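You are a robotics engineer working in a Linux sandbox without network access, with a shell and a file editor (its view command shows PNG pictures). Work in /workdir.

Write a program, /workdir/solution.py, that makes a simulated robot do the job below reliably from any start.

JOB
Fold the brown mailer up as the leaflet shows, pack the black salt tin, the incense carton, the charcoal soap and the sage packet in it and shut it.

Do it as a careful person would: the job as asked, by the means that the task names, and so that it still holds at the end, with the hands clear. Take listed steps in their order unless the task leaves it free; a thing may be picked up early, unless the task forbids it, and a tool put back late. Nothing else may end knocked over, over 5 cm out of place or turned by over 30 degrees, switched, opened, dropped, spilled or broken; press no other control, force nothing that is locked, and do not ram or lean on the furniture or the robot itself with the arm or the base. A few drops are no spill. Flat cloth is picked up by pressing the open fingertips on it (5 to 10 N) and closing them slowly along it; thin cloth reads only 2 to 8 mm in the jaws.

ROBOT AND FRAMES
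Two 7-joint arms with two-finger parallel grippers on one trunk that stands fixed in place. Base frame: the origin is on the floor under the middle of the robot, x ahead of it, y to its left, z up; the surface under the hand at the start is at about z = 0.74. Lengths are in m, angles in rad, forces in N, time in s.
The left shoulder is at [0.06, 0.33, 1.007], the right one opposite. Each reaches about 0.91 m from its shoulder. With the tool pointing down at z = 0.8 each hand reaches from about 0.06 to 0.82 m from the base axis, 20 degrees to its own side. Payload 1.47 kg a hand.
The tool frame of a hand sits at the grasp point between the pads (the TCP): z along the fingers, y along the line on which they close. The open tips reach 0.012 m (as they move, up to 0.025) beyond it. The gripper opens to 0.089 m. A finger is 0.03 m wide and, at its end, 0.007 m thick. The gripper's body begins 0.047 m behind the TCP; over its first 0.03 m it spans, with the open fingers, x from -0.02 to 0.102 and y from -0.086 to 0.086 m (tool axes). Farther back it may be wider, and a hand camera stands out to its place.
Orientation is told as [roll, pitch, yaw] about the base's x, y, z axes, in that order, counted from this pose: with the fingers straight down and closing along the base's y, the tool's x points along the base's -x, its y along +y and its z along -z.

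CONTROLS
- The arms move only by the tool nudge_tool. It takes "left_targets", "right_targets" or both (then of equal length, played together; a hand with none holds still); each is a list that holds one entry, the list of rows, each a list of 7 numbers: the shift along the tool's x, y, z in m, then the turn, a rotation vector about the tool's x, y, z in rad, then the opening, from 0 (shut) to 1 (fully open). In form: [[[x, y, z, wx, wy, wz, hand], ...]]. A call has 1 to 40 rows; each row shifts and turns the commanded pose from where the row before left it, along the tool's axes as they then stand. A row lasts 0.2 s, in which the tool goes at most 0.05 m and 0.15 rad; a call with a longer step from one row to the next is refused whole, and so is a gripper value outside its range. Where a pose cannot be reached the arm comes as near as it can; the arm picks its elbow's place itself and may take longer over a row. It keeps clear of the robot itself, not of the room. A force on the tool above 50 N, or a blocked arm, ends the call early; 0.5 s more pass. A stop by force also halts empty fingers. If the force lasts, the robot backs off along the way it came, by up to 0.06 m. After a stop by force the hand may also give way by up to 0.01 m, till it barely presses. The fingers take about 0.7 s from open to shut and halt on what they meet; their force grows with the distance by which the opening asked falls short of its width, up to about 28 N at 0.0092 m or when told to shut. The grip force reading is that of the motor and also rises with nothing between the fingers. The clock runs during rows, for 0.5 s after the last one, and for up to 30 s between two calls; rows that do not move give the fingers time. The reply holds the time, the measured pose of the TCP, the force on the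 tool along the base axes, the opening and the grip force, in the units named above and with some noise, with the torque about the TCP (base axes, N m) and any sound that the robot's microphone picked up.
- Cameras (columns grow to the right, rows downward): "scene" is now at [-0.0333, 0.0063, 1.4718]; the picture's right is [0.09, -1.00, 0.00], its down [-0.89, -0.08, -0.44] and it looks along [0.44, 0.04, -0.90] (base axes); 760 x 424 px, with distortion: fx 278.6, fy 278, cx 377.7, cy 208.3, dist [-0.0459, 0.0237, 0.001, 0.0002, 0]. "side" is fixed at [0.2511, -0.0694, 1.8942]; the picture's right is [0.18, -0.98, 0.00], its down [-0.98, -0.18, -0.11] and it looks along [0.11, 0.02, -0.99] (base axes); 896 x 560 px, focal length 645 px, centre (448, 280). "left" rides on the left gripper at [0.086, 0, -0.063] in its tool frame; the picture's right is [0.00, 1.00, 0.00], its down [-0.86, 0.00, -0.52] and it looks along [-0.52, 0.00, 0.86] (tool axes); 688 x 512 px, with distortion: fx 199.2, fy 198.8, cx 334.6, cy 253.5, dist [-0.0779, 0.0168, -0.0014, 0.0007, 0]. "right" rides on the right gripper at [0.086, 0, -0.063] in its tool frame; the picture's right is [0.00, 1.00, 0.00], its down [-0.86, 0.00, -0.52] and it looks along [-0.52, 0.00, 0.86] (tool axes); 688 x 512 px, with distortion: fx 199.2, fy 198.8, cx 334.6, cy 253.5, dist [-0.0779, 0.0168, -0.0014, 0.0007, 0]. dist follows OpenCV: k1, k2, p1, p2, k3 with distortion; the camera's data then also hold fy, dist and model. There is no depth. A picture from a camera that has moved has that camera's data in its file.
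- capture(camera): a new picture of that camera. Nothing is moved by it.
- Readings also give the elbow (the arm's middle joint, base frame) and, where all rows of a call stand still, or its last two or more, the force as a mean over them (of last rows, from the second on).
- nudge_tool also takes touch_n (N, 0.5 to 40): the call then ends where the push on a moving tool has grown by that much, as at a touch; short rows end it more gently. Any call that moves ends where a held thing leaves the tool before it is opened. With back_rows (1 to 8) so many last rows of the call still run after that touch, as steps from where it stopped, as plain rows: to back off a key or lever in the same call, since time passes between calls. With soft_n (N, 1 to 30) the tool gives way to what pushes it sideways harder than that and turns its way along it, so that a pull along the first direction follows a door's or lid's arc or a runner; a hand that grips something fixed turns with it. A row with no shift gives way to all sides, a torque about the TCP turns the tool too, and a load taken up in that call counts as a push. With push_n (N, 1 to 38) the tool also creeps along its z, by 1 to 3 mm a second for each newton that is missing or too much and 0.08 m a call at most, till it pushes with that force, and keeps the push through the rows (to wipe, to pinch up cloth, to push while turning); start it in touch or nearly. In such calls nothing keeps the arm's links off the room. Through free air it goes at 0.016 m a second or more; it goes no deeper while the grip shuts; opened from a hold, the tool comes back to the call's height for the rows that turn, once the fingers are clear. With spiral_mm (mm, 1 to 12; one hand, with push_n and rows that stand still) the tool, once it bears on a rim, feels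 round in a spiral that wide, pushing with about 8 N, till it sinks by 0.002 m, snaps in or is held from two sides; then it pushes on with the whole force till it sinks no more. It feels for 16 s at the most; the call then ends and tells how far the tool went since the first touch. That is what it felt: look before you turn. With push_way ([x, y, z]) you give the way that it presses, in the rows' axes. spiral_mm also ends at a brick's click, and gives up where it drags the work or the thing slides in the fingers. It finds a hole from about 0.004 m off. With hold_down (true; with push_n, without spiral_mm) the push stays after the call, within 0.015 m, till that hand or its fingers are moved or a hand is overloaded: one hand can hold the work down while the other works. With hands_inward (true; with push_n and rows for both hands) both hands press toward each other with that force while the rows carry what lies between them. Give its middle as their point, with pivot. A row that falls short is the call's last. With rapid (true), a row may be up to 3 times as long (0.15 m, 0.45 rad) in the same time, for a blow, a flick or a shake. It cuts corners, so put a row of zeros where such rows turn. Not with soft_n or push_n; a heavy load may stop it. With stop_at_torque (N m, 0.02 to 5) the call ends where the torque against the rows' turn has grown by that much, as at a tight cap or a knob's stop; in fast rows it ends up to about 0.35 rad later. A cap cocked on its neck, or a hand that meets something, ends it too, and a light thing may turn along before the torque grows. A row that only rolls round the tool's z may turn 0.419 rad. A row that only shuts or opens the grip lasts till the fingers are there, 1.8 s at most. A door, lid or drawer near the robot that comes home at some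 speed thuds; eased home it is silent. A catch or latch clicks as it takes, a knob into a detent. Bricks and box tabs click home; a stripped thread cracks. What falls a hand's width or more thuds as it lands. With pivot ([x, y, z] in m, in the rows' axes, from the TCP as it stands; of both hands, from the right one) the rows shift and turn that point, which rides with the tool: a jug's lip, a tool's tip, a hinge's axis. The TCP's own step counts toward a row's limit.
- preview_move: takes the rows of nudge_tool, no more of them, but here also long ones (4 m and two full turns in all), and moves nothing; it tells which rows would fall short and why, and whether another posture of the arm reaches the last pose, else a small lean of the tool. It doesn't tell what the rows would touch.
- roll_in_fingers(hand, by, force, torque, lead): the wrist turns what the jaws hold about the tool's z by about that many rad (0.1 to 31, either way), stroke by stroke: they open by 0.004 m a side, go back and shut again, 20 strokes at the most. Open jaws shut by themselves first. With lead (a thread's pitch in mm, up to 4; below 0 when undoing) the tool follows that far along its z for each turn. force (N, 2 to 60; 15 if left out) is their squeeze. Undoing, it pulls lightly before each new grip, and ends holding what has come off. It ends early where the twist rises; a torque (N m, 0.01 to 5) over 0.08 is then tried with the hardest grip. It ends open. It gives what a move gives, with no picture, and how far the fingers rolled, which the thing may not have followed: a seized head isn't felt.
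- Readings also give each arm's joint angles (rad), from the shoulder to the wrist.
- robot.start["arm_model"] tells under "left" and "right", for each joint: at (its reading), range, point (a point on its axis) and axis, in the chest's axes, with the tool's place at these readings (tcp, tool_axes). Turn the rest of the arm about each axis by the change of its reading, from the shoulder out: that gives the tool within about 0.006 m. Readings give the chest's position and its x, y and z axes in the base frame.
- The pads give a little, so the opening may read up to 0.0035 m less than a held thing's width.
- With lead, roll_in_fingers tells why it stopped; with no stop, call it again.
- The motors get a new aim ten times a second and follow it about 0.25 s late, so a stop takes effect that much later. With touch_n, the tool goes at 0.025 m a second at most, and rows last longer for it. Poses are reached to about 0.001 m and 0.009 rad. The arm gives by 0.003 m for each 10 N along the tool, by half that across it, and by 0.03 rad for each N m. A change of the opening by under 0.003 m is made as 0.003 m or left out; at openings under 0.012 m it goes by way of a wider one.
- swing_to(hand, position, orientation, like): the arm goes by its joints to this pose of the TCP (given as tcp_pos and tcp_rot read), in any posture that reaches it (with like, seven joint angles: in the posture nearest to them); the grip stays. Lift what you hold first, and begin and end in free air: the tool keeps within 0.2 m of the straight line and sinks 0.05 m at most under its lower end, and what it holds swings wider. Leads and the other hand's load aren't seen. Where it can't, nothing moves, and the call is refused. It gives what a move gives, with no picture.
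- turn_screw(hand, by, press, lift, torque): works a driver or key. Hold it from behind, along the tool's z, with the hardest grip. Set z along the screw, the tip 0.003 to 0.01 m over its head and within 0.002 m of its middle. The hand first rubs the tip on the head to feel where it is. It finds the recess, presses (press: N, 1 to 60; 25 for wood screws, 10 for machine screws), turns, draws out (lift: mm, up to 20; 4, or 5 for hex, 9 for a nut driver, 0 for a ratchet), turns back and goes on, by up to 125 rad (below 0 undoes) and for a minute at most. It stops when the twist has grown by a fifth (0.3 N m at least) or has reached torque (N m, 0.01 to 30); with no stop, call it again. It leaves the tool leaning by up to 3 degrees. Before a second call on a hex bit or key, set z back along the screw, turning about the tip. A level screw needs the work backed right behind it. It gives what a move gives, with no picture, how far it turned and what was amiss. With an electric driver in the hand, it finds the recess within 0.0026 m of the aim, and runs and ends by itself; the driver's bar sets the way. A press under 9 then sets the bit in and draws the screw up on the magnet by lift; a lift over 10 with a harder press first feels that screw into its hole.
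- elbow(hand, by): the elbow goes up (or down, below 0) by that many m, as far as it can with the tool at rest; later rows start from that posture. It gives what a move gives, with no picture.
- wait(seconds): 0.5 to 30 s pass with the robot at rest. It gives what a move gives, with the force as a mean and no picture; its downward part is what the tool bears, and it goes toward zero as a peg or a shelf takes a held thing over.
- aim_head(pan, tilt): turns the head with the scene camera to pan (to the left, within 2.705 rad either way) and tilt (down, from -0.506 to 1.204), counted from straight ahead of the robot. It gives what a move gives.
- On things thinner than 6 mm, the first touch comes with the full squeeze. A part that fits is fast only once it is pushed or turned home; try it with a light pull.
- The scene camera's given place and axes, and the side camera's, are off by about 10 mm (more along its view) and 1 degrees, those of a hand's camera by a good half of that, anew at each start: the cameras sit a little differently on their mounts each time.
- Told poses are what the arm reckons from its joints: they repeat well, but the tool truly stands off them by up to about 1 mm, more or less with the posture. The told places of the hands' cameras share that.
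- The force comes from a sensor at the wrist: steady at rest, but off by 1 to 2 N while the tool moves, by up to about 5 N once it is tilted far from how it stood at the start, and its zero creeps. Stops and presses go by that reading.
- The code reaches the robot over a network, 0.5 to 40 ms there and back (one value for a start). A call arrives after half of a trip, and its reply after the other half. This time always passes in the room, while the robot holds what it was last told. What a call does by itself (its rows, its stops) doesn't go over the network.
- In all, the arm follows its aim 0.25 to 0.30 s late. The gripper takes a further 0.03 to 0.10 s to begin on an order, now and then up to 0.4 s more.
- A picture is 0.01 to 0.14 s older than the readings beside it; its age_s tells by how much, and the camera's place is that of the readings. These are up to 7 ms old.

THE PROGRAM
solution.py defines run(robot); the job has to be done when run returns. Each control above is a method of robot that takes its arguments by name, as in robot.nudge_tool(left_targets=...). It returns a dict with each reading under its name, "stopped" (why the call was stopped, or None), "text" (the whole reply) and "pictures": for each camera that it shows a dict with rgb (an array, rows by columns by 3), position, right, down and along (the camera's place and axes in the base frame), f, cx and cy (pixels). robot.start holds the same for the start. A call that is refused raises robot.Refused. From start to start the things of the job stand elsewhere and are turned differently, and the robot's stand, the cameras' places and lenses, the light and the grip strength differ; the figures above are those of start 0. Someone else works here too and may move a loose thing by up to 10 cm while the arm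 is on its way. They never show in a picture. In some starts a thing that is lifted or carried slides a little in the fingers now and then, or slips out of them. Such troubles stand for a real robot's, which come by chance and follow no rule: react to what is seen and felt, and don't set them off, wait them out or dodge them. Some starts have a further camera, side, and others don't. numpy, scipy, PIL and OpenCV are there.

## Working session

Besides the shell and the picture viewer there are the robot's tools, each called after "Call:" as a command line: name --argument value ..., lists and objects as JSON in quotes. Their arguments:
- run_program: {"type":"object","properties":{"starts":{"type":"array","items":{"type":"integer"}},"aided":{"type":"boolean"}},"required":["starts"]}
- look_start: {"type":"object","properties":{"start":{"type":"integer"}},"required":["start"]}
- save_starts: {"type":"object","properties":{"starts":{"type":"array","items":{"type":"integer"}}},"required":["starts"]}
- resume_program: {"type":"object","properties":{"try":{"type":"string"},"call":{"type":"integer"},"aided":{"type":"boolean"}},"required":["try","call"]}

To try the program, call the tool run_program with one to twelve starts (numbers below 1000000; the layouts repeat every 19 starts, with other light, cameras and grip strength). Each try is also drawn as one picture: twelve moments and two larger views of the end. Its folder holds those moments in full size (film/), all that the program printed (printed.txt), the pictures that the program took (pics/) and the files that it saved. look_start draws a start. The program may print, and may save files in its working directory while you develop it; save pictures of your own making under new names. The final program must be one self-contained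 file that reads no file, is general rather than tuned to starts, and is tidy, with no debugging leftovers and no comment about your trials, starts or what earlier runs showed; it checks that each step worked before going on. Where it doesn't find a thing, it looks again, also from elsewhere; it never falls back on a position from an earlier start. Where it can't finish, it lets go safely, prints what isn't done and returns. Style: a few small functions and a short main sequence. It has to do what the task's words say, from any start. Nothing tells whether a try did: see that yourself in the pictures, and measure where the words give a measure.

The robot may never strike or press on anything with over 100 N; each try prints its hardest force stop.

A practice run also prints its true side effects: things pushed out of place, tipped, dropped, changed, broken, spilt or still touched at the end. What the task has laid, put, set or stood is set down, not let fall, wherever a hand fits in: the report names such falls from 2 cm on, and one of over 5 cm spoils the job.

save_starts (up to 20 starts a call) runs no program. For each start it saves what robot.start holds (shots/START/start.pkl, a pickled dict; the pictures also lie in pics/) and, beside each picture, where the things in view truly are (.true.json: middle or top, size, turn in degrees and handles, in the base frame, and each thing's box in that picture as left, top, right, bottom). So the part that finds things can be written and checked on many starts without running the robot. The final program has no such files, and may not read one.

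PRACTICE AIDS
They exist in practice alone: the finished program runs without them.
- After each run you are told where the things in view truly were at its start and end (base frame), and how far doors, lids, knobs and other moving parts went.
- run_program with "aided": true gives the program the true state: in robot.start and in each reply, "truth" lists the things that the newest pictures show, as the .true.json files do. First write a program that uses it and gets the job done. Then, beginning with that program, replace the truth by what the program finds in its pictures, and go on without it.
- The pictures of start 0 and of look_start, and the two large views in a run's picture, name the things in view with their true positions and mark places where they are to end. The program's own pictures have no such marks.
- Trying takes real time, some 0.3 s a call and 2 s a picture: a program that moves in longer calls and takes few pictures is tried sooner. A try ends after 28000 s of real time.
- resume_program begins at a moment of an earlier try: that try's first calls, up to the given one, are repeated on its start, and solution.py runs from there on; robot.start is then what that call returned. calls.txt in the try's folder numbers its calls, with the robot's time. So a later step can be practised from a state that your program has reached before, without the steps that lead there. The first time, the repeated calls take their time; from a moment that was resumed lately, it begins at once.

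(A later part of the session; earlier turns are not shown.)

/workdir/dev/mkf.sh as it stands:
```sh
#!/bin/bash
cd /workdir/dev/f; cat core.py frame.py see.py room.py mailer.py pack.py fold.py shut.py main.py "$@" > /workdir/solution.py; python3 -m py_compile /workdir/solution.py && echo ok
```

```bash
cd /workdir && cat dev/f/fold.py dev/f/shut.py; cat dev/q.sh
```

```text
def hold(b, hand, M, u, v, lean=(0, 0), gap=0., over=.05, yaw=None):
    """Hold the mailer down on the table at a flat spot."""
    def at(z):
        return M.pose((u, v, z), OUT[hand] if yaw is None else yaw, lean, gap)

    b.move(hand, [at(over)])
    b.settle(hand, at(.025))
    b.move(hand, [at(.012)])
    b.hold_down(hand)
    M.look()


def pry_once(b, hand, c, length, top, push, gap=.04):
    """Press a pad on the edge of a flat flap and lift it by friction; True if it held."""
    lean = np.degrees(.0042 / gap)
    b.move(hand, [c.place(length + .01, .04, lean, gap)])
    b.settle(hand, c.place(length + .01, .008, lean, gap))
    b.touch(hand, (0, 0, -.02))
    z = c.tip(b.pose(hand), gap)[1]
    out, r, dz = c.frame.R @ np.r_[c.out, 0], length, 0
    for _ in range(8):
        b.move(hand, [c.place(r, z + dz, lean, gap)] * 3, step=.004)
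        force, lifted = b.force(hand), c.tip(b.pose(hand), gap)[1] - z
        if abs(push - force @ out) < .15 * push and lifted < .0004:
            break
        r -= np.clip(push - force @ out, -5, 5) * .0007
        dz -= lifted if lifted > .0002 else -.0003 * max(0, force[2] - 1)
    for deg in np.linspace(0, top, int(top / 6) + 1)[1:]:
        b.move(hand, [c.arc(r, deg, lean, gap, z + dz)] * 3, step=.004)
        felt = b.force(hand) @ (out * np.cos(np.radians(deg)) + vec(0, 0, np.sin(np.radians(deg))))
        if felt < .25 * push:
            break
        r -= np.clip(push - felt, -2, 2) * .0007
    b.move(hand, [c.arc(r + .002, deg * .6, lean, gap, z + dz), c.arc(length + .012, deg / 3, lean, gap, z)], step=.005)
    return felt >= .25 * push


def pry(b, hand, c, length, top, push):
    if not any(pry_once(b, hand, c, length, top, push) for _ in range(4)):
        raise Stuck('a flap would not lift')


def sweep(c, table, first, last, z=.001):
    """Poses along a table of (angle, radius, lean) about a crease."""
    deg, r, lean = np.array(table).T
    return [c.arc(np.interp(t, deg, r), t, np.interp(t, deg, lean), FULL, z) for t in np.linspace(first, last, int(abs(last - first) / 5) + 1)]


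def front_wall(b, hand, M):
    """Pry the front wall up and fold it well past upright, as it springs back."""
    b.swing(hand, M.pose((-.11, 0, .09), -90, (0, 0), FULL))
    hold(b, OTHER[hand], M, .018, -.045, (20, 0))
    if M.angles['front'] < 15:
        pry(b, hand, Crease(M, (-.0563, -.03), (-1, 0), -90), .0632, 40, 11.5)
        M.look({'front': 15})
    c = Crease(M, (-.0563, .068), (-1, 0), -90)
    b.move(hand, [c.place(.08, .02, 12)])
    b.settle(hand, c.place(.075, .004, 12))
    table = [(0, .057, 12), (20, .054, 12), (45, .048, 12), (70, .045, 12), (160, .045, 12)]
    b.move(hand, sweep(c, table, 0, 0, .003), step=.005)
    b.move(hand, sweep(c, table, 0, 146, .003) + sweep(c, table, 146, 146, .003) * 15 + sweep(c, table, 146, 65, .003), step=.01)
    home(b, hand, M)


def back_wall(b, hand, M):
    """Pry the tuck flap up, get a finger under it and raise it with the lid and the back wall as one."""
    other, c = OTHER[hand], Crease(M, (.0563, 0), (1, 0), -90)
    b.rise(other, TABLE + .05)
    if M.angles['back'] < 15:
        hold(b, other, M, .15, -.005, (-15, 0))
        b.move(hand, [M.pose((.27, .13, .08), -90, (0, 0), .04)])
        pry(b, hand, Crease(M, (.229, .025), (1, 0), -90), .056, 32, 11.5)
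        M.angles['tuck'] = 9
        b.rise(other, TABLE + .05)
        b.move(other, [M.pose((.09, -.02, .04), 90, (0, 0), .05), M.pose((.02, -.12, .04), 90, (0, -8), .05)])
    else:
        b.move(hand, [M.pose((.24, .26, .08), -90, (0, 0), FULL), M.pose((.26, .12, .03), -90, (6, 0), FULL)], touch_n=10)
    hold(b, other, M, 0, -.19, (0, -8), .05, over=.04)
    b.move(hand, [c.place(.24, .03, 6)])
    b.settle(hand, c.place(.24, .002, 6))
    table = [(0, .2245, 6), (10, .2237, 8), (30, .222, 15), (45, .2205, 22), (60, .216, 24), (80, .203, 15), (110, .199, 5), (180, .199, 5)]
    b.move(hand, sweep(c, table, 0, 0), step=.005)
    b.move(hand, sweep(c, table, 0, 149) + sweep(c, table, 149, 149) * 25 + sweep(c, table, 149, 72), step=.02)
    home(b, hand, M, over=.28)
    M.angles['lid'] = 3


def back_ear(b, hand, M):
    """Reach in from the side, under the lid's wing, and draw the ear round with the far finger."""
    s = SIDE[hand]
    way = [M.pose((u, s * v, z), OUT[hand], (back, s * out), .025, s) for u, v, z, back, out in (
        (.07, .2, .1, -12, 35), (.086, .175, .045, -12, 35), (.086, .135, .021, -12, 35), (.056, .135, .021, -12, 35), (.04, .13, .02, -12, 32),
        (.028, .118, .019, -10, 20), (.022, .102, .017, -10, 8), (.021, .088, .016, -10, 0), (.023, .077, .016, -10, -3), (.0305, .069, .016, -10, -3))]
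    b.move(hand, way[:1])
    b.settle(hand, way[1])
    b.move(hand, way[2:] + way[-1:] * 12 + way[-2:-6:-1], step=.008)
    b.move(hand, [M.pose((.02, s * .15, .03), OUT[hand], (-10, s * 20), .025, s), M.pose((0, s * .18, .1), OUT[hand], (-5, s * 10), .025, s)])
    home(b, hand, M)


def front_ear(b, hand, M):
    """Push the ear round with shut fingers, low down so that the wall isn't tipped over."""
    s = SIDE[hand]

    def at(deg, z=.011):
        r, a = np.interp(deg, (-40, 0), (.05, .04)), np.radians(deg)
        return M.pose((r * np.sin(a) - .063, s * (.0898 + r * np.cos(a)), z), s * 30,
                      (np.interp(deg, (30, 70), (-8, 0)), s * np.interp(deg, (0, 45), (0, 12))))

    b.swing(hand, at(-40, .18))
    b.settle(hand, at(-40, .07))
    b.move(hand, [at(t) for t in [*range(-40, 121, 8), *[121] * 12, *range(115, 30, -8)]], step=.012)
    home(b, hand, M)


def side_up(b, hand, M):
    """Raise a side wall, with the other hand on the mailer's floor."""
    s, other = SIDE[hand], OTHER[hand]

    def at(d, z):
        return M.pose((-.025, s * (.0932 + d), z), 180, (np.interp(d, (0, .1), (-8, 0)), s * np.interp(d, (.06, .12), (12, 22))))

    home(b, other, M, -s * 40, over=.17)
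    b.move(other, [M.pose((-.01, -s * .05, .17))])
    hold(b, other, M, -.003, -s * .03, over=.1, yaw=0)
    b.swing(hand, M.pose((-.02, s * .26, .17), 180, (0, 0), .04))
    if M.angles[hand + ' wall'] < 15:
        pry(b, hand, Crease(M, (-.012, s * .1564), (0, s), 180), .0693, 55, 6)
    b.move(hand, [b.here(hand, (0, 0, .015)), at(.16, .04)])
    b.settle(hand, at(.145, .004))
    way = [at(d, z) for d, z in ((.131, .004), (.122, .013), (.113, .024), (.1, .04), (.08, .06), (.055, .08), (.03, .092), (.005, .098), (-.02, .097))]
    b.move(hand, way + way[-1:] * 10, step=.008, touch_n=12)
    b.move(hand, [at(d, z) for d, z in ((.005, .098), (.05, .085), (.12, .06), (.13, .16))], step=.01)
    home(b, hand, M)
    home(b, other, M, over=.17)
    M.angles.update({hand + ' rim': 8, hand + ' lining': 17})


def draw_upright(b, hand, M, push=10):
    """Draw the front and back walls upright by pressing on the slanted ends of the ears on this side."""
    def at(deg, dz, v=.091):
        a = np.radians(deg)
        return M.pose(((18 - deg) * .0001, SIDE[hand] * v, .0665 * np.cos(a) + dz), OUT[hand], (-2, 0), 2 * (.0503 - .0665 * np.sin(a)))

    b.move(hand, [at(18, .1, .07), at(18, .03, .07), at(18, .02)])
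    b.settle(hand, at(18, .014))
    if not b.touch(hand, (0, 0, -.025), 3):
        raise Stuck(f'the {hand} ears are not in place')
    dz = b.pose(hand)[0][2] - at(18, 0)[0][2]
    for deg in (18, 18, 22, 25, 28, 30):
        dz -= np.clip(push - b.force(hand)[2], -5, 6) * .0004
        b.move(hand, [at(deg, dz)] * 3)
    M.look({'front': 88, 'back': 87, 'lid': 0, hand + ' wall': 35})


def pinch_ears(b, hand, M):
    """Pinch the ends of both ears on this side, which keeps the walls as they stand, and hold the box down by them."""
    def at(v, z, gap):
        return M.pose((0, SIDE[hand] * v, z), 0, (-4, 0), gap)

    b.swing(hand, at(.1, .19, .03))
    b.move(hand, [at(.085, .13, .03), at(.085, .08, .03)])
    b.settle(hand, at(.095, .065, .03))
    if b.move(hand, [at(.095, .04, .026), at(.094, .03, .02)], step=.005, touch_n=8):
        raise Stuck(f'the {hand} ears are not in place')
    b.move(hand, [at(.091, .03, 0)] * 6)
    if not b.holds(hand):
        raise Stuck(f'the {hand} ears are not between the fingers')
    b.press(hand, 6)


def by_wall(M, hand, d, z, gap=0., lean=0, yaw=0):
    """The pose with the inner fingertip this far outside a side wall's crease."""
    s = SIDE[hand]
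    return M.pose((-.008, s * (.0932 + d), z), s * yaw, (0, s * lean), gap, -s)


def roll_in(b, hand, M):
    """Roll a side wall's lining over the ears and down into the box."""
    at, b.clicks = partial(by_wall, M, hand), 0
    b.swing(hand, at(.135, .18, yaw=40))
    b.settle(hand, at(.135, .06, yaw=40))
    b.move(hand, [at(.08, .075, yaw=30), at(.04, .081, yaw=15), at(.012, .079)], step=.01)
    # Shut fingers crease the narrow rim; then one finger backs the wall while the other bends the lining down.
    b.move(hand, [at(.003, .079), at(-.004, .078), at(-.011, .073), at(-.017, .063)], step=.002)
    b.move(hand, [at(-.017, .073, gap) for gap in np.linspace(0, .036, 10)], step=.004)
    b.move(hand, [at(-.019, .057, .036, 8, 8), *(at(-.018, .056, gap, 8, 8) for gap in (.031, .026, .021, .021)), at(-.016, .049, .019, 4, 4)], step=.002)
    if np.linalg.norm(b.force(hand)) > 25:
        raise Stuck(f'the lining of the {hand} wall does not bend')
    b.move(hand, [at(-.016, .049, .019, 4, 4), at(-.024, .043, .028), at(-.028, .022, .032), at(-.028, .008, .032)], step=.004)
    b.move(hand, [at(.0015 - gap, .02 - .35 * gap, gap) for gap in np.arange(.0285, .014, -.0035)])
    if b.now[hand + '_opening'] > .026:
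        raise Stuck(f'the lining of the {hand} wall does not go down')


def lock(b, hand, M):
    """Tap the lining outward till its tabs click into their slots, then press the wall home and keep pressing."""
    at = partial(by_wall, M, hand)
    for first in (.0102, .0105, .0108, .01):
        b.move(hand, [at(-.0034 - gap / 2, .015, gap) for ask in np.arange(first, .007, -.0005) for gap in [ask + .0035] * 2 + [ask] * 5])
        if b.clicks:
            break
    b.move(hand, [at(-.0034 - gap / 2, .015, gap) for gap in (.018, .018, .03, .03)])
    b.rise(hand, TABLE + .11)
    b.settle(hand, at(-.004, .08))
    b.hold_down(hand, 20)
    if not b.clicks:
        raise Stuck(f'the {hand} wall did not lock')
    M.angles.update({f'{hand} {part}': 90 for part in ('wall', 'rim', 'lining', 'front ear', 'back ear')}, front=90, back=89)


def fold(b, hand, M, step, name, rest, least):
    """Repeat a step till a crease is seen to stay folded far enough."""
    M.angles.setdefault(name, 0)
    for _ in range(3):
        step(b, hand, M)
        if M.measure(name, rest) >= least:
            return
    raise Stuck(f'the "{name}" crease does not stay folded')


def fold_up(b, M, place):
    """Front and back walls up, their ears in, and the side walls rolled over the ears and locked."""
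    for hand in HANDS:
        home(b, hand, M)
    fold(b, 'left', M, front_wall, 'front', 77, 65)
    draw_near(b, M, place)
    fold(b, 'left', M, back_wall, 'back', 75, 65)
    for hand in HANDS:
        if hand == 'right':
            home(b, hand, M)
            hold(b, 'left', M, 0, .19, (0, 8), .05, over=.04)
        fold(b, hand, M, back_ear, hand + ' back ear', 82, 68)
        fold(b, hand, M, front_ear, hand + ' front ear', 82, 68)
    home(b, 'left', M)
    for hand in HANDS:
        fold(b, hand, M, side_up, hand + ' wall', 47, 30)
    draw_upright(b, 'left', M)
    pinch_ears(b, 'right', M)
    home(b, 'left', M, over=.17)
    roll_in(b, 'left', M)
    lock(b, 'left', M)
    b.move('right', [(*b.pose('right'), .02)] * 3)
    home(b, 'right', M, over=.17)
    M.look()
    roll_in(b, 'right', M)
    lock(b, 'right', M)
    for hand in HANDS:
        home(b, hand, M, over=.17)
    M.look()


def hold_wall(b, hand, M):
    def at(z):
        return M.pose((-.03, SIDE[hand] * .09, z), SIDE[hand] * 5, (-8, 0))

    home(b, hand, M, SIDE[hand] * 40)
    b.move(hand, [at(.12)])
    b.settle(hand, at(.08))
    b.hold_down(hand)
    M.look()


def fold_wing(b, hand, M):
    """Push a wing of the upright lid round so far that it springs back to about square."""
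    s, last = SIDE[hand], 145

    def at(deg, z=.122):
        a, r = np.radians(deg), np.interp(deg, (0, 60), (.045, .042))
        give = np.interp(deg, (-30, 0, 30, 90, 150), (0, .008, .008, 0, -.007))
        return M.pose((.0563 - give - r * np.sin(a), s * (.082 + r * np.cos(a)), z), OUT[hand], (np.interp(deg, (20, 130), (0, -18)), s * 45))

    hold_wall(b, OTHER[hand], M)
    b.swing(hand, at(-40, .22))
    b.settle(hand, at(-40))
    b.move(hand, [at(t) for t in np.arange(-40, 45, 8)], step=.012)
    b.move(hand, [at(t) for t in [*np.linspace(45, last, 14), *[last] * 12, *np.linspace(last, 45, 10)]], step=.012, touch_n=16)
    b.move(hand, [at(45), at(45, .2)])
    for hand in HANDS:
        home(b, hand, M)


def tuck_pose(M, lid, tuck, press=.0015):
    """The pose that holds the lid and its tuck flap at these angles: on the flap's edge at first, then on its face."""
    def on_flap(down, out):
        a, c = np.radians(lid), np.radians(lid + tuck)
        return vec(.0563 - .1095 * np.sin(a) - down * np.sin(c) + out * np.cos(c), .0647 + .1095 * np.cos(a) + down * np.cos(c) + out * np.sin(c))

    lean = np.interp(lid + tuck, (100, 150), (0, -10))
    if lid + tuck <= 90:
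        u, z = on_flap(.056, .0015) + (.0017, -press)
    else:
        u, z = on_flap(.04, .0015 - press) + .0143 * vec(-np.cos(np.radians(lean)), np.sin(np.radians(lean)))
    return M.pose((u, 0, z), 0, (lean, 0), .03)


def back_stop(b, M):
    """Set the left fingertips against the back of the box, so that it can't be pushed away; returns their way out."""
    def at(u, v, z):
        return M.pose((u, v, z), 175, (30, 22))

    b.swing('left', at(.09, .22, .15))
    b.move('left', [at(.095, .17, .05)])
    b.settle('left', at(.09, 0, .035))
    b.move('left', [at(.0695, 0, .035)], step=.01)
    return [at(.09, 0, .035), at(.095, .17, .05), at(.09, .22, .15)]


def tuck_in(b, M):
    """Crease the tuck flap and the lid, let the lid rise again and lead the flap's tip in behind the front wall."""
    lid, tuck = M.angles['lid'], min(M.angles['tuck'], 60)
    way = [(1, 10), (3, 75), (50, 80), (72, 80)] if lid < 20 else [(lid, tuck), (76, 62)]
    way += [(81, 70), (74, 82), (64, 88), (52, 92), (51, 104), (56, 110), (62, 111), (68, 108)]
    b.swing('right', M.pose((-.03, -.2, .27), -20, (0, 0), .03))
    M.look()
    M.place = M.spot((M.tip(b.pose('left'), 0)[0] - .0713, 0))
    b.move('right', [M.pose((-.03, -.1, .27), 0, (0, 0), .03), tuck_pose(M, *way[0], -.03)])
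    b.settle('right', tuck_pose(M, *way[0], -.02))
    b.move('right', [tuck_pose(M, *way[0])], touch_n=4)
    b.move('right', [tuck_pose(M, *angles) for p, q in zip(way, way[1:]) for angles in np.linspace(p, q, 10)], step=.008, touch_n=25)
    b.move('right', [b.here('right', M.R @ vec(-.035, 0, .006))], step=.004)


def press_lid(b, M):
    b.move('right', [M.pose((-.03, 0, .16), 0, (0, 0), .03)])
    b.move('right', [M.pose((-.035, 0, z), 0, (0, 0), .03) for z in (.1, .061)], touch_n=12)
    b.robot.wait(seconds=3)


def shut(b, M):
    """Wings in, tuck flap in, lid down."""
    for hand in HANDS:
        fold(b, hand, M, fold_wing, hand + ' wing', 89, 78)
    way_out, tucked, lid = back_stop(b, M), False, 0
    for _ in range(7):
        step, lid, tuck = (press_lid, 90, 90) if tucked else (tuck_in, 68, 103)
        step(b, M)
        home(b, 'right', M, -40, over=.17)
        M.angles['tuck'] = tuck
        lid, tuck = M.measure('lid', lid), M.measure('tuck', tuck)
        tucked = lid > 56 and tuck > 75
        if tucked and lid > 84:
            break
    b.move('left', way_out)
    home(b, 'left', M)
    if not tucked or lid <= 84:
        raise Stuck('the lid does not stay shut')
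#!/bin/bash
# short log: drop routine lines
cd /workdir/runs; n=$(ls -d [0-9]* | sort | tail -1 | cut -d_ -f1)
for d in ${1:-$n}_start${2:-*}; do echo "== $d"; python3 - $d/log.txt <<'P'
import sys,re
for l in open(sys.argv[1]):
    l=l.rstrip()
    m=re.search(r'e ?\[ *([-\d. e+]+)\]',l)
    if m and not l.startswith('Stopped') and '#' not in l:
        v=[abs(float(x)) for x in m[1].split()]
        odd=[k for k,a,b in re.findall(r'(\w+)=(-?\d+)/(-?\d+)',l) if abs(int(a)-int(b))>8 and k!='rw']
        if (v[0]<2.6 and v[1]<2.6 and v[2]<(3.1 if 'find' in l else 1.1)) and not odd: continue
    if re.search(r'crease (front 77|back 75|.* ear 82|.* wall 47|.* wing 89|lid 68|lid 90)$',l) or 'calibrate' in l or 'held ' in l[:10] or ' pick ' in l: continue
    print(l[:200].replace("{'left': ",'').replace("'right': ",'').replace('; the commanded pose is now the measured one',''))
P
done
```

```bash
cd /workdir && cat dev/f/hook.py | head -130; dev/mkf.sh hook.py
```

```text
import json, time, pickle, sys
np.set_printoptions(suppress=True, precision=3, linewidth=200)
_log = open('log.txt', 'w'); _shots = open('shots.pk', 'wb'); _calls = open('calls.pk', 'wb')
def print(*a):
    _log.write(' '.join(str(x) for x in a) + '\n'); _log.flush()
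TH, STATE = {}, {'n': 0, 'shots': 0, 'step': ''}
def _who():
    f, out = sys._getframe(2), []
    while f and f.f_code.co_name != 'run':
        if f.f_code.co_name[0] not in '_<' and f.f_code.co_name not in ('go', 'move', 'view', 'look', 'call', 'fold', 'fold_up', 'get_ready', 'measure'): out.append(f.f_code.co_name)
        f = f.f_back
    return '/'.join(out[::-1][-3:])
def _name(n): return {'front wall': 'front', 'back wall': 'back', 'tuck flap': 'tuck'}.get(n, n).replace('outer wall', 'wall').replace('wall top', 'rim').replace('inner wall', 'lining').replace('lid wing', 'wing')
class Loud:
    def __init__(self, robot): self.robot, self.start, self.Refused = robot, robot.start, robot.Refused
    def __getattr__(self, name):
        def call(**k):
            STATE['n'] += 1
            r = getattr(self.robot, name)(**k)
            if name == 'capture':
                p = dict(r['pictures'][k['camera']]); rgb = p.pop('rgb'); T = {t['name']: t for t in r.get('truth') or []}; TH.update(T); STATE.setdefault('fresh', {}).update(T)
                pickle.dump(dict(tag=_who(), hand=k['camera'], pic=p, png=cv2.imencode('.png', rgb)[1], truth=r.get('truth'), n=STATE['n'], now=STATE.get('now'),
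                                 mount=STATE['b'].mount.get(k['camera'], np.zeros(6)).copy()), _shots); _shots.flush(); STATE['shots'] += 1
            elif 'chest axes' in r['text']:
                STATE['now'] = {k: v for k, v in r.items() if k.startswith(('left', 'right', 'time'))}
                pickle.dump(dict(n=STATE['n'], who=_who(), call=name, args=k, **STATE['now']), _calls); _calls.flush()
                for e in r['text'].split('chest axes')[1].split('\n')[1:]:
                    if not e.startswith(('head pan', 'stops so', 'hardest press')) and 'held thing left' not in e * (not STATE['b'].carrying) and 'changed by as much' not in e and not ('touch_n' in k and 'touch' in e and 'touch' in _who()) and 'push_n' not in k or 'click' in e:
                        print('  #%d %s: %s' % (STATE['n'], _who(), e[:150]))
            return r
        return call
_init = Hands.__init__
def _hands(self, robot):
    STATE['b'] = self; _init(self, Loud(robot))
Hands.__init__ = _hands
_go = Hands.go
def _loud_go(self, *a, **k):
    r = _go(self, *a, **k)
    for h in HANDS:
        if h in a[0] and 'rise' not in _who() and 'settle' not in _who():
            e = 1000 * (self.pose(h)[0] - self.aim[h][0])
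            if np.abs(e).max() > 6 and np.abs(self.force(h)).max() < 3: print('  SHORT', STATE['n'], _who(), h, self.pose(h)[0], np.round(e, 1), self.now[h + '_joint angles'])
    return r
Hands.go = _loud_go
def true_state(T):
    A = {_name(n[13:]): t['now'] for n, t in T.items() if 'now' in t}; m = T.get('brown mailer')
    return m and vec(*m['centre'][:2], (m['yaw'] + 270) % 360 - 180), A
def _short(n): return ''.join(w[0] for w in n.split()) if ' ' in n and n.split()[1] != 'wing' else n[0] + 'g' if ' ' in n else n
CHEAT = False; SIDECAM = True
_look = Mailer.look
def _loud_look(self, *a, **k):
    STATE['fresh'] = {}; before = (self.place.copy(), dict(self.angles)); r = _look(self, *a, **k); n = STATE['n']
    if TH and SIDECAM:
        for cam in ('side', 'scene'):
            if cam in self.b.robot.start['pictures'] or cam == 'scene' and 'brown mailer' not in STATE['fresh']:
                self.b.robot.capture(camera=cam); break
    p, A = true_state(STATE['fresh'])
    pickle.dump(dict(look=n, who=_who(), before=before, args=a, place=self.place.copy(), angles=dict(self.angles), true=(p, A), mount={h: m.copy() for h, m in self.b.mount.items()},
        wide={h: self.b.arm[h].wide for h in HANDS}, room='room' in STATE and (STATE['room'].desk, STATE['room'].stand, [g.place for g in STATE['room'].goods])), _calls); _calls.flush()
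    e = None if p is None else (self.place - p + (0, 0, 180)) % (1e9, 1e9, 360) - (0, 0, 180) if 0 else np.r_[(self.place - p)[:2] * 1e3, (self.place[2] - p[2] + 180) % 360 - 180]
    changed = [k for k in sorted(A) if abs(A[k] - SEEN.get(k, 0)) > 2.5]; SEEN.update({k: A[k] for k in changed})
    print(n, _who(), self.place if e is None else 'e' + str(np.round(e, 1)), ' '.join('%s=%.0f/%.0f' % (_short(k), A[k], self.angles.get(k, 0)) for k in changed))
    for g in STATE['room'].goods if 'room' in STATE else []:
        t = STATE['fresh'].get(g.name)
        if t and g.place is not None and t['centre'][2] > .78: print('    held', g.name, np.round((np.array(t['centre']) - (*g.place[:2], .8285)) * 1e3, 1), t.get('tilt'))
    if CHEAT:
        if e is not None and (np.abs(e[:2]).max() > 2.5 or abs(e[2]) > 1.3): self.place = p; print('    cheat')
        self.angles.update({k: v for k, v in A.items() if k in self.angles or abs(v) > 2})
    return r
Mailer.look = _loud_look
_find = Room.find
def _loud_find(self, good, *a, **k):
    r = _find(self, good, *a, **k); t = TH.get(good.name)
    if t and r is not None:
        print(STATE['n'], 'find', good.name, 'e', np.round(np.r_[(np.array(r[:2]) - t['centre'][:2]) * 1e3, 0 if good.round else (r[2] - t['yaw'] + (0 if 'sage' in good.name else 90)) % 180 - 90], 1))
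    else: print(STATE['n'], 'find', good.name, r)
    return r
Room.find = _loud_find
def _noted(name):
    f = globals()[name]
    def _w(*a, **k):
        r = f(*a, **k); b = STATE['b']
        if name == 'calibrate': p = true_state(TH)[0]; print(STATE['n'], 'calibrate', r, p is not None and np.round((r - p) * (1e3, 1e3, 1), 1), [np.round(m * (1e3, 1e3, 1e3, 57, 57, 57), 1) for m in b.mount.values()])
        if name == 'pick': print(STATE['n'], 'pick', a[3].name, a[4], r, b.now[a[4] + '_opening'], b.now[a[4] + '_gripper_force'])
        if name == 'crease_angle': print(STATE['n'], 'crease', a[3], r)
        if name == 'fell_inside': print(STATE['n'], 'inside', a[3].name, r)
        if name == 'slide': print(STATE['n'], 'slide', a[1], a[2][0], a[2][-1])
        if name == 'pry_once' and not r: print(STATE['n'], 'pry slipped')
        if name == 'work_places': print('work', r, 'desk', a[0].desk, 'stand', a[0].stand)
        return r
    globals()[name] = _w
for _n in ('fell_inside', 'crease_angle', 'calibrate', 'pick', 'slide', 'pry_once', 'work_places'): _noted(_n)
OLD = {}; SEEN = {}
def ang(b, tag='', cams=('side',)):
    STATE['fresh'] = {}
    for c in cams:
        b.robot.capture(camera=c if c in b.robot.start['pictures'] or c in HANDS else 'scene')
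    p, A = true_state(STATE['fresh'])
    for w, e in (('back', 1), ('front', -1)):
        for s in HANDS:
            t = STATE['fresh'].get('brown mailer %s %s ear' % (s, w))
            if t and w not in A and abs(t['axis'][2]) > .01:
                a = np.array(t['axis']) * np.sign(t['axis'][2]); A[w] = np.degrees(np.arctan2(a[2], a[0] * e))
    print(STATE['n'], tag, '' if p is None or np.abs((p - OLD.get(0, 0)) / (1, 1, 1000)).max() < .0015 else OLD.update({0: p}) or p, ' '.join('%s=%.1f' % (_short(k), A[k]) for k in sorted(A) if abs(A[k] - OLD.get(k, 0)) > .5)); OLD.update(A)
    return p, A
def resume(robot):
    b = Hands(robot); S = RESUME; STATE['n'] = S['n']
    for h in HANDS: b.mount[h][:] = S['mount'][h]; b.arm[h].wide = S['wide'][h]
    M = Mailer(b, S['place']); M.angles = dict(S['angles']); room = None
    if S.get('room'):
        room = Room.__new__(Room); room.desk, room.stand = map(np.array, S['room'][:2]); room.front = room.desk[0] - DESK[0] / 2; room.goods = goods(); STATE['room'] = room
        for g, p in zip(room.goods, S['room'][2]): g.place = None if p is None else np.array(p)
    return b, M, room
_rinit = Room.__init__
def _room(self, *a): STATE['room'] = self; _rinit(self, *a)
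Room.__init__ = _room
ok
```

Call:
run_program --starts '[109,111,105,100]' --aided true

```text
start 109: the program ran to its end; ended at 1363 s after 812 calls; force stops 0; side effects: none; picture: runs/107_start109/film.png
truly, at the start (base frame, m): brown mailer middle [0.483, 0.144, 0.741], turned -168.0 degrees; black salt tin middle [0.262, 0.178, 0.749], turned 31.0 degrees; brown mailer inside top [0.484, 0.14, 0.743], turned -168.0 degrees; incense carton middle [0.42, 0.324, 0.749], turned -134.0 degrees; charcoal soap middle [0.294, -0.34, 0.749], turned -160.0 degrees; sage packet middle [0.431, -0.434, 0.749], turned 169.0 degrees; brown mailer front wall middle [0.465, 0.23, 0.741], turned to 0.0 degrees (shut 90.0, open 0.0); brown mailer left front ear middle [0.577, 0.252, 0.741], turned to -0.0 degrees (shut 90.0, open 0.0); brown mailer right front ear middle [0.352, 0.205, 0.741], turned to -0.0 degrees (shut 90.0, open 0.0); brown mailer tuck flap middle [0.536, -0.108, 0.741], turned to -0.0 degrees (shut 90.0, open 0.0); brown mailer left outer wall middle [0.605, 0.17, 0.741], turned to -0.0 degrees (shut 90.0, open 0.0); brown mailer right outer wall middle [0.361, 0.118, 0.741], turned to -0.0 degrees (shut 90.0, open 0.0); brown mailer left wall top middle [0.639, 0.177, 0.741], turned to 0.0 degrees (shut 90.0, open 0.0); brown mailer right wall top middle [0.326, 0.111, 0.741], turned to 0.0 degrees (shut 90.0, open 0.0); brown mailer back wall middle [0.501, 0.058, 0.741], turned to -0.0 degrees (shut 90.0, open 0.0); brown mailer right lid wing middle [0.416, -0.049, 0.741], turned to 0.0 degrees (shut 90.0, open 0.0)
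truly, at the end (base frame, m): brown mailer middle [0.382, 0.04, 0.741], turned -94.0 degrees; brown mailer right wall top middle [0.376, -0.05, 0.804], turned to 93.0 degrees (shut 90.0, open 0.0); brown mailer left wall top middle [0.388, 0.13, 0.804], turned to 93.5 degrees (shut 90.0, open 0.0); brown mailer right lid wing middle [0.374, -0.042, 0.793], turned to 90.4 degrees (shut 90.0, open 0.0); brown mailer left lid wing middle [0.385, 0.121, 0.793], turned to 91.3 degrees (shut 90.0, open 0.0); brown mailer right outer wall middle [0.376, -0.054, 0.773], turned to 89.6 degrees (shut 90.0, open 0.0); brown mailer left outer wall middle [0.388, 0.133, 0.773], turned to 89.6 degrees (shut 90.0, open 0.0); brown mailer left inner wall middle [0.387, 0.126, 0.773], turned to 85.8 degrees (shut 90.0, open 0.0); brown mailer lid middle [0.385, 0.039, 0.816], turned to 78.3 degrees (shut 90.0, open 0.0); brown mailer tuck flap middle [0.33, 0.043, 0.799], turned to 98.6 degrees (shut 90.0, open 0.0); brown mailer front wall middle [0.325, 0.043, 0.773], turned to 89.4 degrees (shut 90.0, open 0.0); brown mailer back wall middle [0.438, 0.036, 0.773], turned to 89.8 degrees (shut 90.0, open 0.0)
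truly, parts that move: brown mailer front wall turns from 90 (shut) to 0 (open) degrees: 0 at the start, 0 to 140.4 on the way, 89.4 at the end; brown mailer left front ear turns from 90 (shut) to 0 (open) degrees: -0 at the start, -11.4 to 128.3 on the way, 89.5 at the end; brown mailer right front ear turns from 90 (shut) to 0 (open) degrees: -0 at the start, -11.4 to 124 on the way, 89.5 at the end; brown mailer tuck flap turns from 90 (shut) to 0 (open) degrees: -0 at the start, -0 to 108.2 on the way, 98.6 at the end; brown mailer left outer wall turns from 90 (shut) to 0 (open) degrees: -0 at the start, -0 to 91.1 on the way, 89.6 at the end; brown mailer right outer wall turns from 90 (shut) to 0 (open) degrees: -0 at the start, -0 to 91.3 on the way, 89.6 at the end; brown mailer left wall top turns from 90 (shut) to 0 (open) degrees: 0 at the start, -0.2 to 98.9 on the way, 93.5 at the end; brown mailer right wall top turns from 90 (shut) to 0 (open) degrees: 0 at the start, -0.3 to 99.6 on the way, 93 at the end

start 111: the program ran to its end; ended at 157 s after 92 calls; force stops 0; side effects: none; picture: runs/107_start111/film.png
truly, at the start (base frame, m): brown mailer middle [0.579, 0.187, 0.741], turned -160.0 degrees; black salt tin middle [0.454, 0.414, 0.749], turned -171.0 degrees; brown mailer inside top [0.58, 0.183, 0.743], turned -160.0 degrees; incense carton middle [0.37, 0.506, 0.749], turned 110.0 degrees; charcoal soap middle [0.468, -0.153, 0.749], turned -139.0 degrees; sage packet middle [0.405, 0.0, 0.749], turned -148.0 degrees; brown mailer right back ear middle [0.501, 0.066, 0.741], turned to 0.0 degrees (shut 90.0, open 0.0); brown mailer right lid wing middle [0.54, -0.014, 0.741], turned to 0.0 degrees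 (shut 90.0, open 0.0); brown mailer right wall top middle [0.429, 0.132, 0.741], turned to 0.0 degrees (shut 90.0, open 0.0); brown mailer right inner wall middle [0.397, 0.12, 0.741], turned to 0.0 degrees (shut 90.0, open 0.0); brown mailer right outer wall middle [0.462, 0.144, 0.741], turned to -0.0 degrees (shut 90.0, open 0.0); brown mailer back wall middle [0.609, 0.104, 0.741], turned to -0.0 degrees (shut 90.0, open 0.0); brown mailer lid middle [0.639, 0.023, 0.741], turned to -0.0 degrees (shut 90.0, open 0.0); brown mailer tuck flap middle [0.667, -0.055, 0.741], turned to -0.0 degrees (shut 90.0, open 0.0); brown mailer right front ear middle [0.441, 0.229, 0.741], turned to -0.0 degrees (shut 90.0, open 0.0); brown mailer front wall middle [0.549, 0.269, 0.741], turned to 0.0 degrees (shut 90.0, open 0.0)
truly, at the end (base frame, m): brown mailer middle [0.579, 0.187, 0.741], turned -160.0 degrees; black salt tin middle [0.478, 0.478, 0.75], turned -162.0 degrees; brown mailer inside top [0.58, 0.183, 0.743], turned -160.0 degrees; incense carton middle [0.37, 0.506, 0.749], turned 110.0 degrees; charcoal soap middle [0.471, -0.32, 0.749], turned -162.0 degrees; sage packet middle [0.39, -0.4, 0.749], turned 157.0 degrees; brown mailer right front ear middle [0.441, 0.229, 0.741], turned to -0.0 degrees (shut 90.0, open 0.0); brown mailer front wall middle [0.549, 0.269, 0.741], turned to 0.0 degrees (shut 90.0, open 0.0); brown mailer right outer wall middle [0.462, 0.144, 0.741], turned to -0.0 degrees (shut 90.0, open 0.0); brown mailer right wall top middle [0.429, 0.132, 0.741], turned to 0.0 degrees (shut 90.0, open 0.0); brown mailer right lid wing middle [0.54, -0.014, 0.741], turned to 0.0 degrees (shut 90.0, open 0.0); brown mailer right inner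 wall middle [0.397, 0.12, 0.741], turned to 0.0 degrees (shut 90.0, open 0.0); brown mailer left front ear middle [0.657, 0.307, 0.741], turned to -0.0 degrees (shut 90.0, open 0.0); brown mailer right back ear middle [0.501, 0.066, 0.741], turned to 0.0 degrees (shut 90.0, open 0.0); brown mailer tuck flap middle [0.667, -0.055, 0.741], turned to -0.0 degrees (shut 90.0, open 0.0); leaflet middle [0.75, -0.306, 0.873], turned -87.0 degrees
truly, parts that move: brown mailer right back ear turns from 90 (shut) to 0 (open) degrees: 0 at the start, 0 to 0 on the way, 0 at the end; brown mailer right lid wing turns from 90 (shut) to 0 (open) degrees: 0 at the start, 0 to 0 on the way, 0 at the end; brown mailer right wall top turns from 90 (shut) to 0 (open) degrees: 0 at the start, 0 to 0 on the way, 0 at the end; brown mailer right inner wall turns from 90 (shut) to 0 (open) degrees: 0 at the start, 0 to 0 on the way, 0 at the end; brown mailer right outer wall turns from 90 (shut) to 0 (open) degrees: -0 at the start, -0 to -0 on the way, -0 at the end; brown mailer back wall turns from 90 (shut) to 0 (open) degrees: -0 at the start, -0 to -0 on the way, -0 at the end; brown mailer lid turns from 90 (shut) to 0 (open) degrees: -0 at the start, -0 to -0 on the way, -0 at the end; brown mailer tuck flap turns from 90 (shut) to 0 (open) degrees: -0 at the start, -0 to -0 on the way, -0 at the end

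start 105: the program ran to its end; ended at 1232 s after 704 calls; force stops 0; side effects: none; picture: runs/107_start105/film.png
truly, at the start (base frame, m): brown mailer middle [0.411, -0.191, 0.741], turned 27.0 degrees; black salt tin middle [0.405, 0.337, 0.749], turned -137.0 degrees; brown mailer inside top [0.409, -0.188, 0.743], turned 27.0 degrees; incense carton middle [0.371, 0.241, 0.749], turned 161.0 degrees; charcoal soap middle [0.537, -0.342, 0.749], turned 8.0 degrees; sage packet middle [0.397, -0.411, 0.749], turned -97.0 degrees; brown mailer right lid wing middle [0.425, 0.012, 0.741], turned to 0.0 degrees (shut 90.0, open 0.0); brown mailer right back ear middle [0.473, -0.062, 0.741], turned to 0.0 degrees (shut 90.0, open 0.0); brown mailer front wall middle [0.451, -0.269, 0.741], turned to 0.0 degrees (shut 90.0, open 0.0); brown mailer left front ear middle [0.348, -0.321, 0.741], turned to -0.0 degrees (shut 90.0, open 0.0); brown mailer left outer wall middle [0.299, -0.248, 0.741], turned to -0.0 degrees (shut 90.0, open 0.0); brown mailer tuck flap middle [0.293, 0.038, 0.741], turned to -0.0 degrees (shut 90.0, open 0.0); brown mailer lid middle [0.331, -0.036, 0.741], turned to -0.0 degrees (shut 90.0, open 0.0); brown mailer left wall top middle [0.268, -0.264, 0.741], turned to -0.0 degrees (shut 90.0, open 0.0); brown mailer back wall middle [0.37, -0.113, 0.741], turned to -0.0 degrees (shut 90.0, open 0.0); brown mailer left back ear middle [0.269, -0.166, 0.741], turned to 0.0 degrees (shut 90.0, open 0.0)
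truly, at the end (base frame, m): brown mailer middle [0.385, 0.035, 0.741], turned -88.0 degrees; brown mailer inside top [0.389, 0.035, 0.743], turned -88.0 degrees; brown mailer right wall top middle [0.388, -0.055, 0.804], turned to 93.3 degrees (shut 90.0, open 0.0); brown mailer left wall top middle [0.383, 0.125, 0.804], turned to 93.3 degrees (shut 90.0, open 0.0); brown mailer right outer wall middle [0.388, -0.059, 0.773], turned to 89.6 degrees (shut 90.0, open 0.0); brown mailer left outer wall middle [0.383, 0.128, 0.773], turned to 89.6 degrees (shut 90.0, open 0.0); brown mailer right lid wing middle [0.389, -0.047, 0.779], turned to 90.0 degrees (shut 90.0, open 0.0); brown mailer right inner wall middle [0.388, -0.051, 0.773], turned to 86.1 degrees (shut 90.0, open 0.0); brown mailer left lid wing middle [0.384, 0.117, 0.779], turned to 90.5 degrees (shut 90.0, open 0.0); brown mailer left inner wall middle [0.383, 0.121, 0.773], turned to 86.0 degrees (shut 90.0, open 0.0); brown mailer lid middle [0.386, 0.035, 0.802], turned to 91.5 degrees (shut 90.0, open 0.0); brown mailer front wall middle [0.329, 0.033, 0.773], turned to 89.5 degrees (shut 90.0, open 0.0); brown mailer tuck flap middle [0.332, 0.034, 0.772], turned to 88.1 degrees (shut 90.0, open 0.0); brown mailer back wall middle [0.441, 0.037, 0.773], turned to 90.9 degrees (shut 90.0, open 0.0); leaflet middle [0.705, -0.463, 0.873], turned -90.0 degrees
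truly, parts that move: brown mailer right lid wing turns from 90 (shut) to 0 (open) degrees: 0 at the start, -0.9 to 90.1 on the way, 90 at the end; brown mailer right back ear turns from 90 (shut) to 0 (open) degrees: 0 at the start, -1.7 to 133.1 on the way, 89.5 at the end; brown mailer front wall turns from 90 (shut) to 0 (open) degrees: 0 at the start, 0 to 139.5 on the way, 89.5 at the end; brown mailer left front ear turns from 90 (shut) to 0 (open) degrees: -0 at the start, -9.5 to 128.4 on the way, 89.5 at the end; brown mailer left outer wall turns from 90 (shut) to 0 (open) degrees: -0 at the start, -0 to 91 on the way, 89.6 at the end; brown mailer tuck flap turns from 90 (shut) to 0 (open) degrees: -0 at the start, -0 to 106.9 on the way, 88.1 at the end; brown mailer lid turns from 90 (shut) to 0 (open) degrees: -0 at the start, -2.1 to 91.5 on the way, 91.5 at the end; brown mailer left wall top turns from 90 (shut) to 0 (open) degrees: -0 at the start, -0.2 to 98.1 on the way, 93.3 at the end

start 100: the program ran to its end; ended at 1087 s after 616 calls; force stops 0; side effects: none; picture: runs/107_start100/film.png
truly, at the start (base frame, m): brown mailer middle [0.346, 0.075, 0.741], turned -97.0 degrees; black salt tin middle [0.404, 0.368, 0.749], turned -109.0 degrees; brown mailer inside top [0.35, 0.075, 0.743], turned -97.0 degrees; incense carton middle [0.592, 0.34, 0.749], turned -32.0 degrees; charcoal soap middle [0.36, -0.281, 0.749], turned -129.0 degrees; sage packet middle [0.402, -0.181, 0.749], turned 35.0 degrees; brown mailer left inner wall middle [0.368, 0.268, 0.741], turned to 0.0 degrees (shut 90.0, open 0.0); brown mailer right back ear middle [0.419, -0.049, 0.741], turned to 0.0 degrees (shut 90.0,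 open 0.0); brown mailer left wall top middle [0.364, 0.234, 0.741], turned to 0.0 degrees (shut 90.0, open 0.0); brown mailer right lid wing middle [0.507, -0.049, 0.741], turned to 0.0 degrees (shut 90.0, open 0.0); brown mailer left outer wall middle [0.36, 0.199, 0.741], turned to -0.0 degrees (shut 90.0, open 0.0); brown mailer left back ear middle [0.445, 0.18, 0.741], turned to 0.0 degrees (shut 90.0, open 0.0); brown mailer right wall top middle [0.328, -0.084, 0.741], turned to 0.0 degrees (shut 90.0, open 0.0); brown mailer right outer wall middle [0.332, -0.049, 0.741], turned to -0.0 degrees (shut 90.0, open 0.0); brown mailer right inner wall middle [0.324, -0.118, 0.741], turned to 0.0 degrees (shut 90.0, open 0.0); brown mailer back wall middle [0.433, 0.065, 0.741], turned to -0.0 degrees (shut 90.0, open 0.0)
truly, at the end (base frame, m): brown mailer middle [0.389, 0.011, 0.741], turned -100.0 degrees; black salt tin middle [0.411, 0.067, 0.753], turned -145.0 degrees; brown mailer inside top [0.393, 0.011, 0.743], turned -100.0 degrees; incense carton middle [0.397, -0.04, 0.752], turned -13.0 degrees; charcoal soap middle [0.361, -0.099, 0.749], turned 170.0 degrees; sage packet middle [0.4, -0.46, 0.749], turned -8.0 degrees; brown mailer right wall top middle [0.374, -0.077, 0.805], turned to 86.1 degrees (shut 90.0, open 0.0); brown mailer right lid wing middle [0.425, -0.102, 0.86], turned to -0.6 degrees (shut 90.0, open 0.0); brown mailer right front ear middle [0.343, -0.072, 0.772], turned to 89.5 degrees (shut 90.0, open 0.0); brown mailer right outer wall middle [0.374, -0.081, 0.773], turned to 89.6 degrees (shut 90.0, open 0.0); brown mailer right inner wall middle [0.375, -0.074, 0.774], turned to 93.9 degrees (shut 90.0, open 0.0);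 brown mailer lid middle [0.443, 0.002, 0.859], turned to 3.3 degrees (shut 90.0, open 0.0); brown mailer tuck flap middle [0.434, 0.004, 0.941], turned to 9.3 degrees (shut 90.0, open 0.0); brown mailer front wall middle [0.333, 0.021, 0.773], turned to 89.5 degrees (shut 90.0, open 0.0); brown mailer back wall middle [0.445, 0.002, 0.773], turned to 89.7 degrees (shut 90.0, open 0.0); brown mailer left wall top middle [0.405, 0.1, 0.804], turned to 92.3 degrees (shut 90.0, open 0.0)
truly, parts that move: brown mailer left inner wall turns from 90 (shut) to 0 (open) degrees: 0 at the start, 0 to 99.6 on the way, 87 at the end; brown mailer right back ear turns from 90 (shut) to 0 (open) degrees: 0 at the start, -1.7 to 132.5 on the way, 89.5 at the end; brown mailer left wall top turns from 90 (shut) to 0 (open) degrees: 0 at the start, -0.1 to 98.4 on the way, 92.3 at the end; brown mailer right lid wing turns from 90 (shut) to 0 (open) degrees: 0 at the start, -0.7 to 0.2 on the way, -0.6 at the end; brown mailer left outer wall turns from 90 (shut) to 0 (open) degrees: -0 at the start, -0 to 91.3 on the way, 89.6 at the end; brown mailer left back ear turns from 90 (shut) to 0 (open) degrees: 0 at the start, -1.2 to 133.8 on the way, 89.5 at the end; brown mailer right wall top turns from 90 (shut) to 0 (open) degrees: 0 at the start, -0.3 to 98.5 on the way, 86.1 at the end; brown mailer right outer wall turns from 90 (shut) to 0 (open) degrees: -0 at the start, -0 to 91.8 on the way, 89.6 at the end
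```

```bash
cd /workdir && dev/q.sh 107 | grep -v -E "crease tuck|click, click|^work"
```

```text
== 107_start100
98 slide (0, 0.195), (0, -0.195)} [ 0.346  0.076 -6.593] [0.39 0.05 0.  ]
  #534 bring/carry/travel: heard: thud
  #534 bring/carry/travel: stopped in row 11 (right hand): the held thing left the tool
538 inside charcoal soap False
544 find charcoal soap None
Stopped: the charcoal soap could not be picked up. Not done: pack the charcoal soap, pack the sage packet, shut the mailer.
== 107_start105
18 find incense carton e [ 0.6 -2.6 -1. ]
18 find charcoal soap e [-4.   0.8 -2. ]
24 make_room e[-4.9 -1.  -0.5]
45 make_room e[-4.8 -0.9 -0.4]
65 make_room e[-4.9 -0.9 -0.5]
77 slide (0.255, 0), (-0.09, 0.05)} [  0.406  -0.192 116.532] [ 0.426 -0.095 67.977]
83 make_room e[-2.9 -1.  -0.9]
95 slide (0.255, 0), (-0.09, -0.05)} [ 0.427 -0.105 79.124] [ 0.407 -0.014 29.672]
113 slide (0, 0.195), (0, -0.195)} [ 0.417 -0.037 41.373] [0.395 0.04  0.   ]
130 slide (0, 0.195), (0, -0.195)} [0.393 0.027 8.753] [0.395 0.04  0.   ]
416  e[-1.3  0.8 -0.7] rl=7/17 rr=17/8 rw=48/47
519 pack/put_in e[ 0.8  1.3 -1.2]
546 pack/put_in e[ 0.5  1.3 -1.2] rbe=90/90
563 find charcoal soap e [-2.8 -0.1  0. ]
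616 shut/fold_wing/hold_wall e[ 0.3 -0.3 -1.1] rr=94/90
== 107_start109
22 find incense carton e [ 0.9 -2.8  0. ]
115 slide (-0.09, 0.05), (0.255, 0)} [  0.479   0.143 -78.048] [  0.424   0.079 -29.268]
133 slide (0, 0.195), (0, -0.195)} [  0.436   0.097 -41.44 ] [0.39 0.04 0.  ]
152 slide (0, 0.195), (0, -0.195)} [ 0.399  0.051 -9.297] [0.39 0.04 0.  ]
723 shut e[-1.7  0.3  0.1] lid=78/90
724 crease lid 78
724 crease lid 78
739 crease lid 78
739 crease lid 78
754 crease lid 78
754 crease lid 78
769 crease lid 78
769 crease lid 78
771 shut e[-2.2  0.6  1.2]
774 shut e[-2.1  0.7  1.2]
784 crease lid 78
784 crease lid 78
786 shut e[-2.3 -0.2  1.2]
789 shut e[-2.3 -0.2  1.2]
798 shut e[-2.2 -0.5  1.2]
799 crease lid 78
799 crease lid 78
801 shut e[-2.2 -0.6  1.2]
804 shut e[-2.2 -0.6  1.3]
Stopped: the lid does not stay shut. Not done: shut the mailer.
== 107_start111
Stopped: there is no room to fold the mailer. Not done: fold the mailer, pack the black salt tin, pack the incense carton, pack the charcoal soap, pack the sage packet, shut the mailer.
```

```bash
cd /workdir && cat runs/107_start111/log.txt; dev/py dev/items.py 107_start109 107_start105 107_start100; cat dev/items.py; cat dev/sh.py
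```

```text
18 calibrate [  0.58    0.186 -70.083] [ 0.9 -0.5 -0.1] [array([ 1.8, -0.7,  3.7, -0.4,  0.3, -0.2]), array([ 3.2, -2. , -0.9,  0.4, -0.3,  0.9])]
18 find black salt tin e [1.9 1.2 0. ]
18 find incense carton e [ 2.3 -0.1  0. ]
18 find charcoal soap e [ 0.4  0.7 -1. ]
18 find sage packet e [-0.2 -0.1  0. ]
work (array([0.44, 0.08, 0.  ]), array([0.41, 0.08, 0.  ])) desk [0.59 0.07 0.  ] stand [ 0.75  -0.308  4.   ]
24 make_room e[ 0.5  0.7 -0.1] 
29 find black salt tin e [0.7 0.7 0. ]
33 pick black salt tin left [ 0.455  0.415 40.   ] 0.048 18.0
45 make_room e[ 0.7  0.2 -0.1] 
50 find charcoal soap e [-0.5 -0.2 -1. ]
54 pick charcoal soap right [ 0.467 -0.153 40.   ] 0.0381 17.7
66 make_room e[ 0.9  0.4 -0.1] 
71 find sage packet e [-0.4  0.5  0. ]
75 pick sage packet right [  0.405   0.    302.   ] 0.0717 6.1
87 make_room e[ 0.8  0.3 -0.1] 
Stopped: there is no room to fold the mailer. Not done: fold the mailer, pack the black salt tin, pack the incense carton, pack the charcoal soap, pack the sage packet, shut the mailer.
== 107_start109
541 pack/put_in black [14.  9. 96.] 0
557 pack/pick/hover black [16. 50. 13.] 0
568 pack/put_in incen [ 14. -28.  93.] 0
584 pack/pick/hover incen [ 16. -58.  12.] 1
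595 pack/put_in charc [17. -8. 93.] 0
607 pack/pick/hover incen [ 16. -63.  12.] 3; charc [18. -8. 12.] 0
618 pack/put_in sage  [-31.  -1.  95.] -1
638 shut/fold_wing/hold_wall sage  [-32.  -1.  12.] 1
767 shut black [18. 50. 13.] 0
782 shut incen [ 18. -64.  12.] 4
== 107_start105
518 pack/put_in black [11.  8. 96.] 0 tilt 5
534 pack/pick/hover black [15. 49. 13.] 0
545 pack/put_in incen [ 15. -31.  93.] -1
561 pack/pick/hover incen [ 15. -56.  12.] 0; black [15. 53. 13.] 0
572 pack/put_in charc [20. -4. 93.] -1
584 pack/pick/hover charc [19. -7. 12.] -1
595 pack/put_in sage  [-31.   1.  95.] -1
615 shut/fold_wing/hold_wall sage  [-30.   1.  12.] -2
631 shut black [14. 51. 13.] 0
== 107_start100
481 pack/put_in black [14.  6. 95.] 0
497 pack/pick/hover black [14. 51. 13.] 0
508 pack/put_in incen [ 15. -28.  93.] 0
524 pack/pick/hover incen [ 16. -54.  12.] 2; black [15. 53. 13.] 0
575 pack/pick/hover incen [ 17. -52.  12.] -3; black [13. 55. 13.] 0
597 pack/pick/hover black [11. 57. 13.] 0
605 pack/pick/hover incen [ 16. -50.  12.] -4; black [13. 58. 13.] 0
from calls import *
for run in sys.argv[1:]:
    print('==', run); F=None; last={}
    for s in stream('/workdir/runs/%s/shots.pk'%run):
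        T={t['name']:t for t in s['truth'] or []}
        m=T.get('brown mailer')
        if m: F=Frame((*m['centre'][:2], m['yaw']+90))
        out=[]
        for n in ('incense carton','charcoal soap','sage packet','black salt tin'):
            t=T.get(n)
            if t and m:
                p=np.round((np.array(t['centre'])-F.point(0,0,0))@F.R*1e3); y=(t['yaw']-F.place[2]+45)%90-45
                if abs(p[0])<60 and abs(p[1])<95 and (n not in last or np.abs(last[n]-p).max()>1.5): out.append('%s %s %.0f%s'%(n[:5],p,y if 'tin' not in n else 0,' tilt %s'%t['tilt'] if t.get('tilt') else '')); last[n]=p
        if out: print(s['n'],s['tag'],'; '.join(out))
import sys
from calls import *
def load(run):
    S=stream('/workdir/runs/%s/shots.pk'%run)
    for s in S: s['pic']['rgb']=cv2.imdecode(s['png'],1)
    return S
def looks(run): return [c for c in stream('/workdir/runs/%s/calls.pk'%run) if 'look' in c]
def draw(im,view,place,angles,col,k=1):
    for n,(R,t) in panels(place,angles).items():
        P=view.project(EDGES[n][0]@R.T+t); cv2.polylines(im,[np.round(((P+.5)*k-.5)*16).astype(np.int32)],True,col,1,cv2.LINE_AA,4)
def tile(ims,n=2):
    ims=list(ims)
    while len(ims)%n: ims.append(np.zeros_like(ims[0]))
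    return np.vstack([np.hstack(ims[i:i+n]) for i in range(0,len(ims),n)])
def save(im,p='/workdir/tmp/v.png'): cv2.imwrite(p,im[...,::-1])
if __name__=='__main__':
    ims=[]
    for a in sys.argv[1:]:
        run,ns=a.split(':'); S=load(run)
        for n in ns.split(','):
            for s in S:
                if s['n']==int(n):
                    im=s['pic']['rgb'].copy()
                    if im.shape[:2]!=(512,688): im=cv2.resize(im,(688,512))
                    cv2.putText(im,'%s %s %s'%(run,n,s['hand']),(5,18),0,.6,(255,0,0),2); ims.append(im)
    save(tile(ims,2 if len(ims)<=4 else 3))
```

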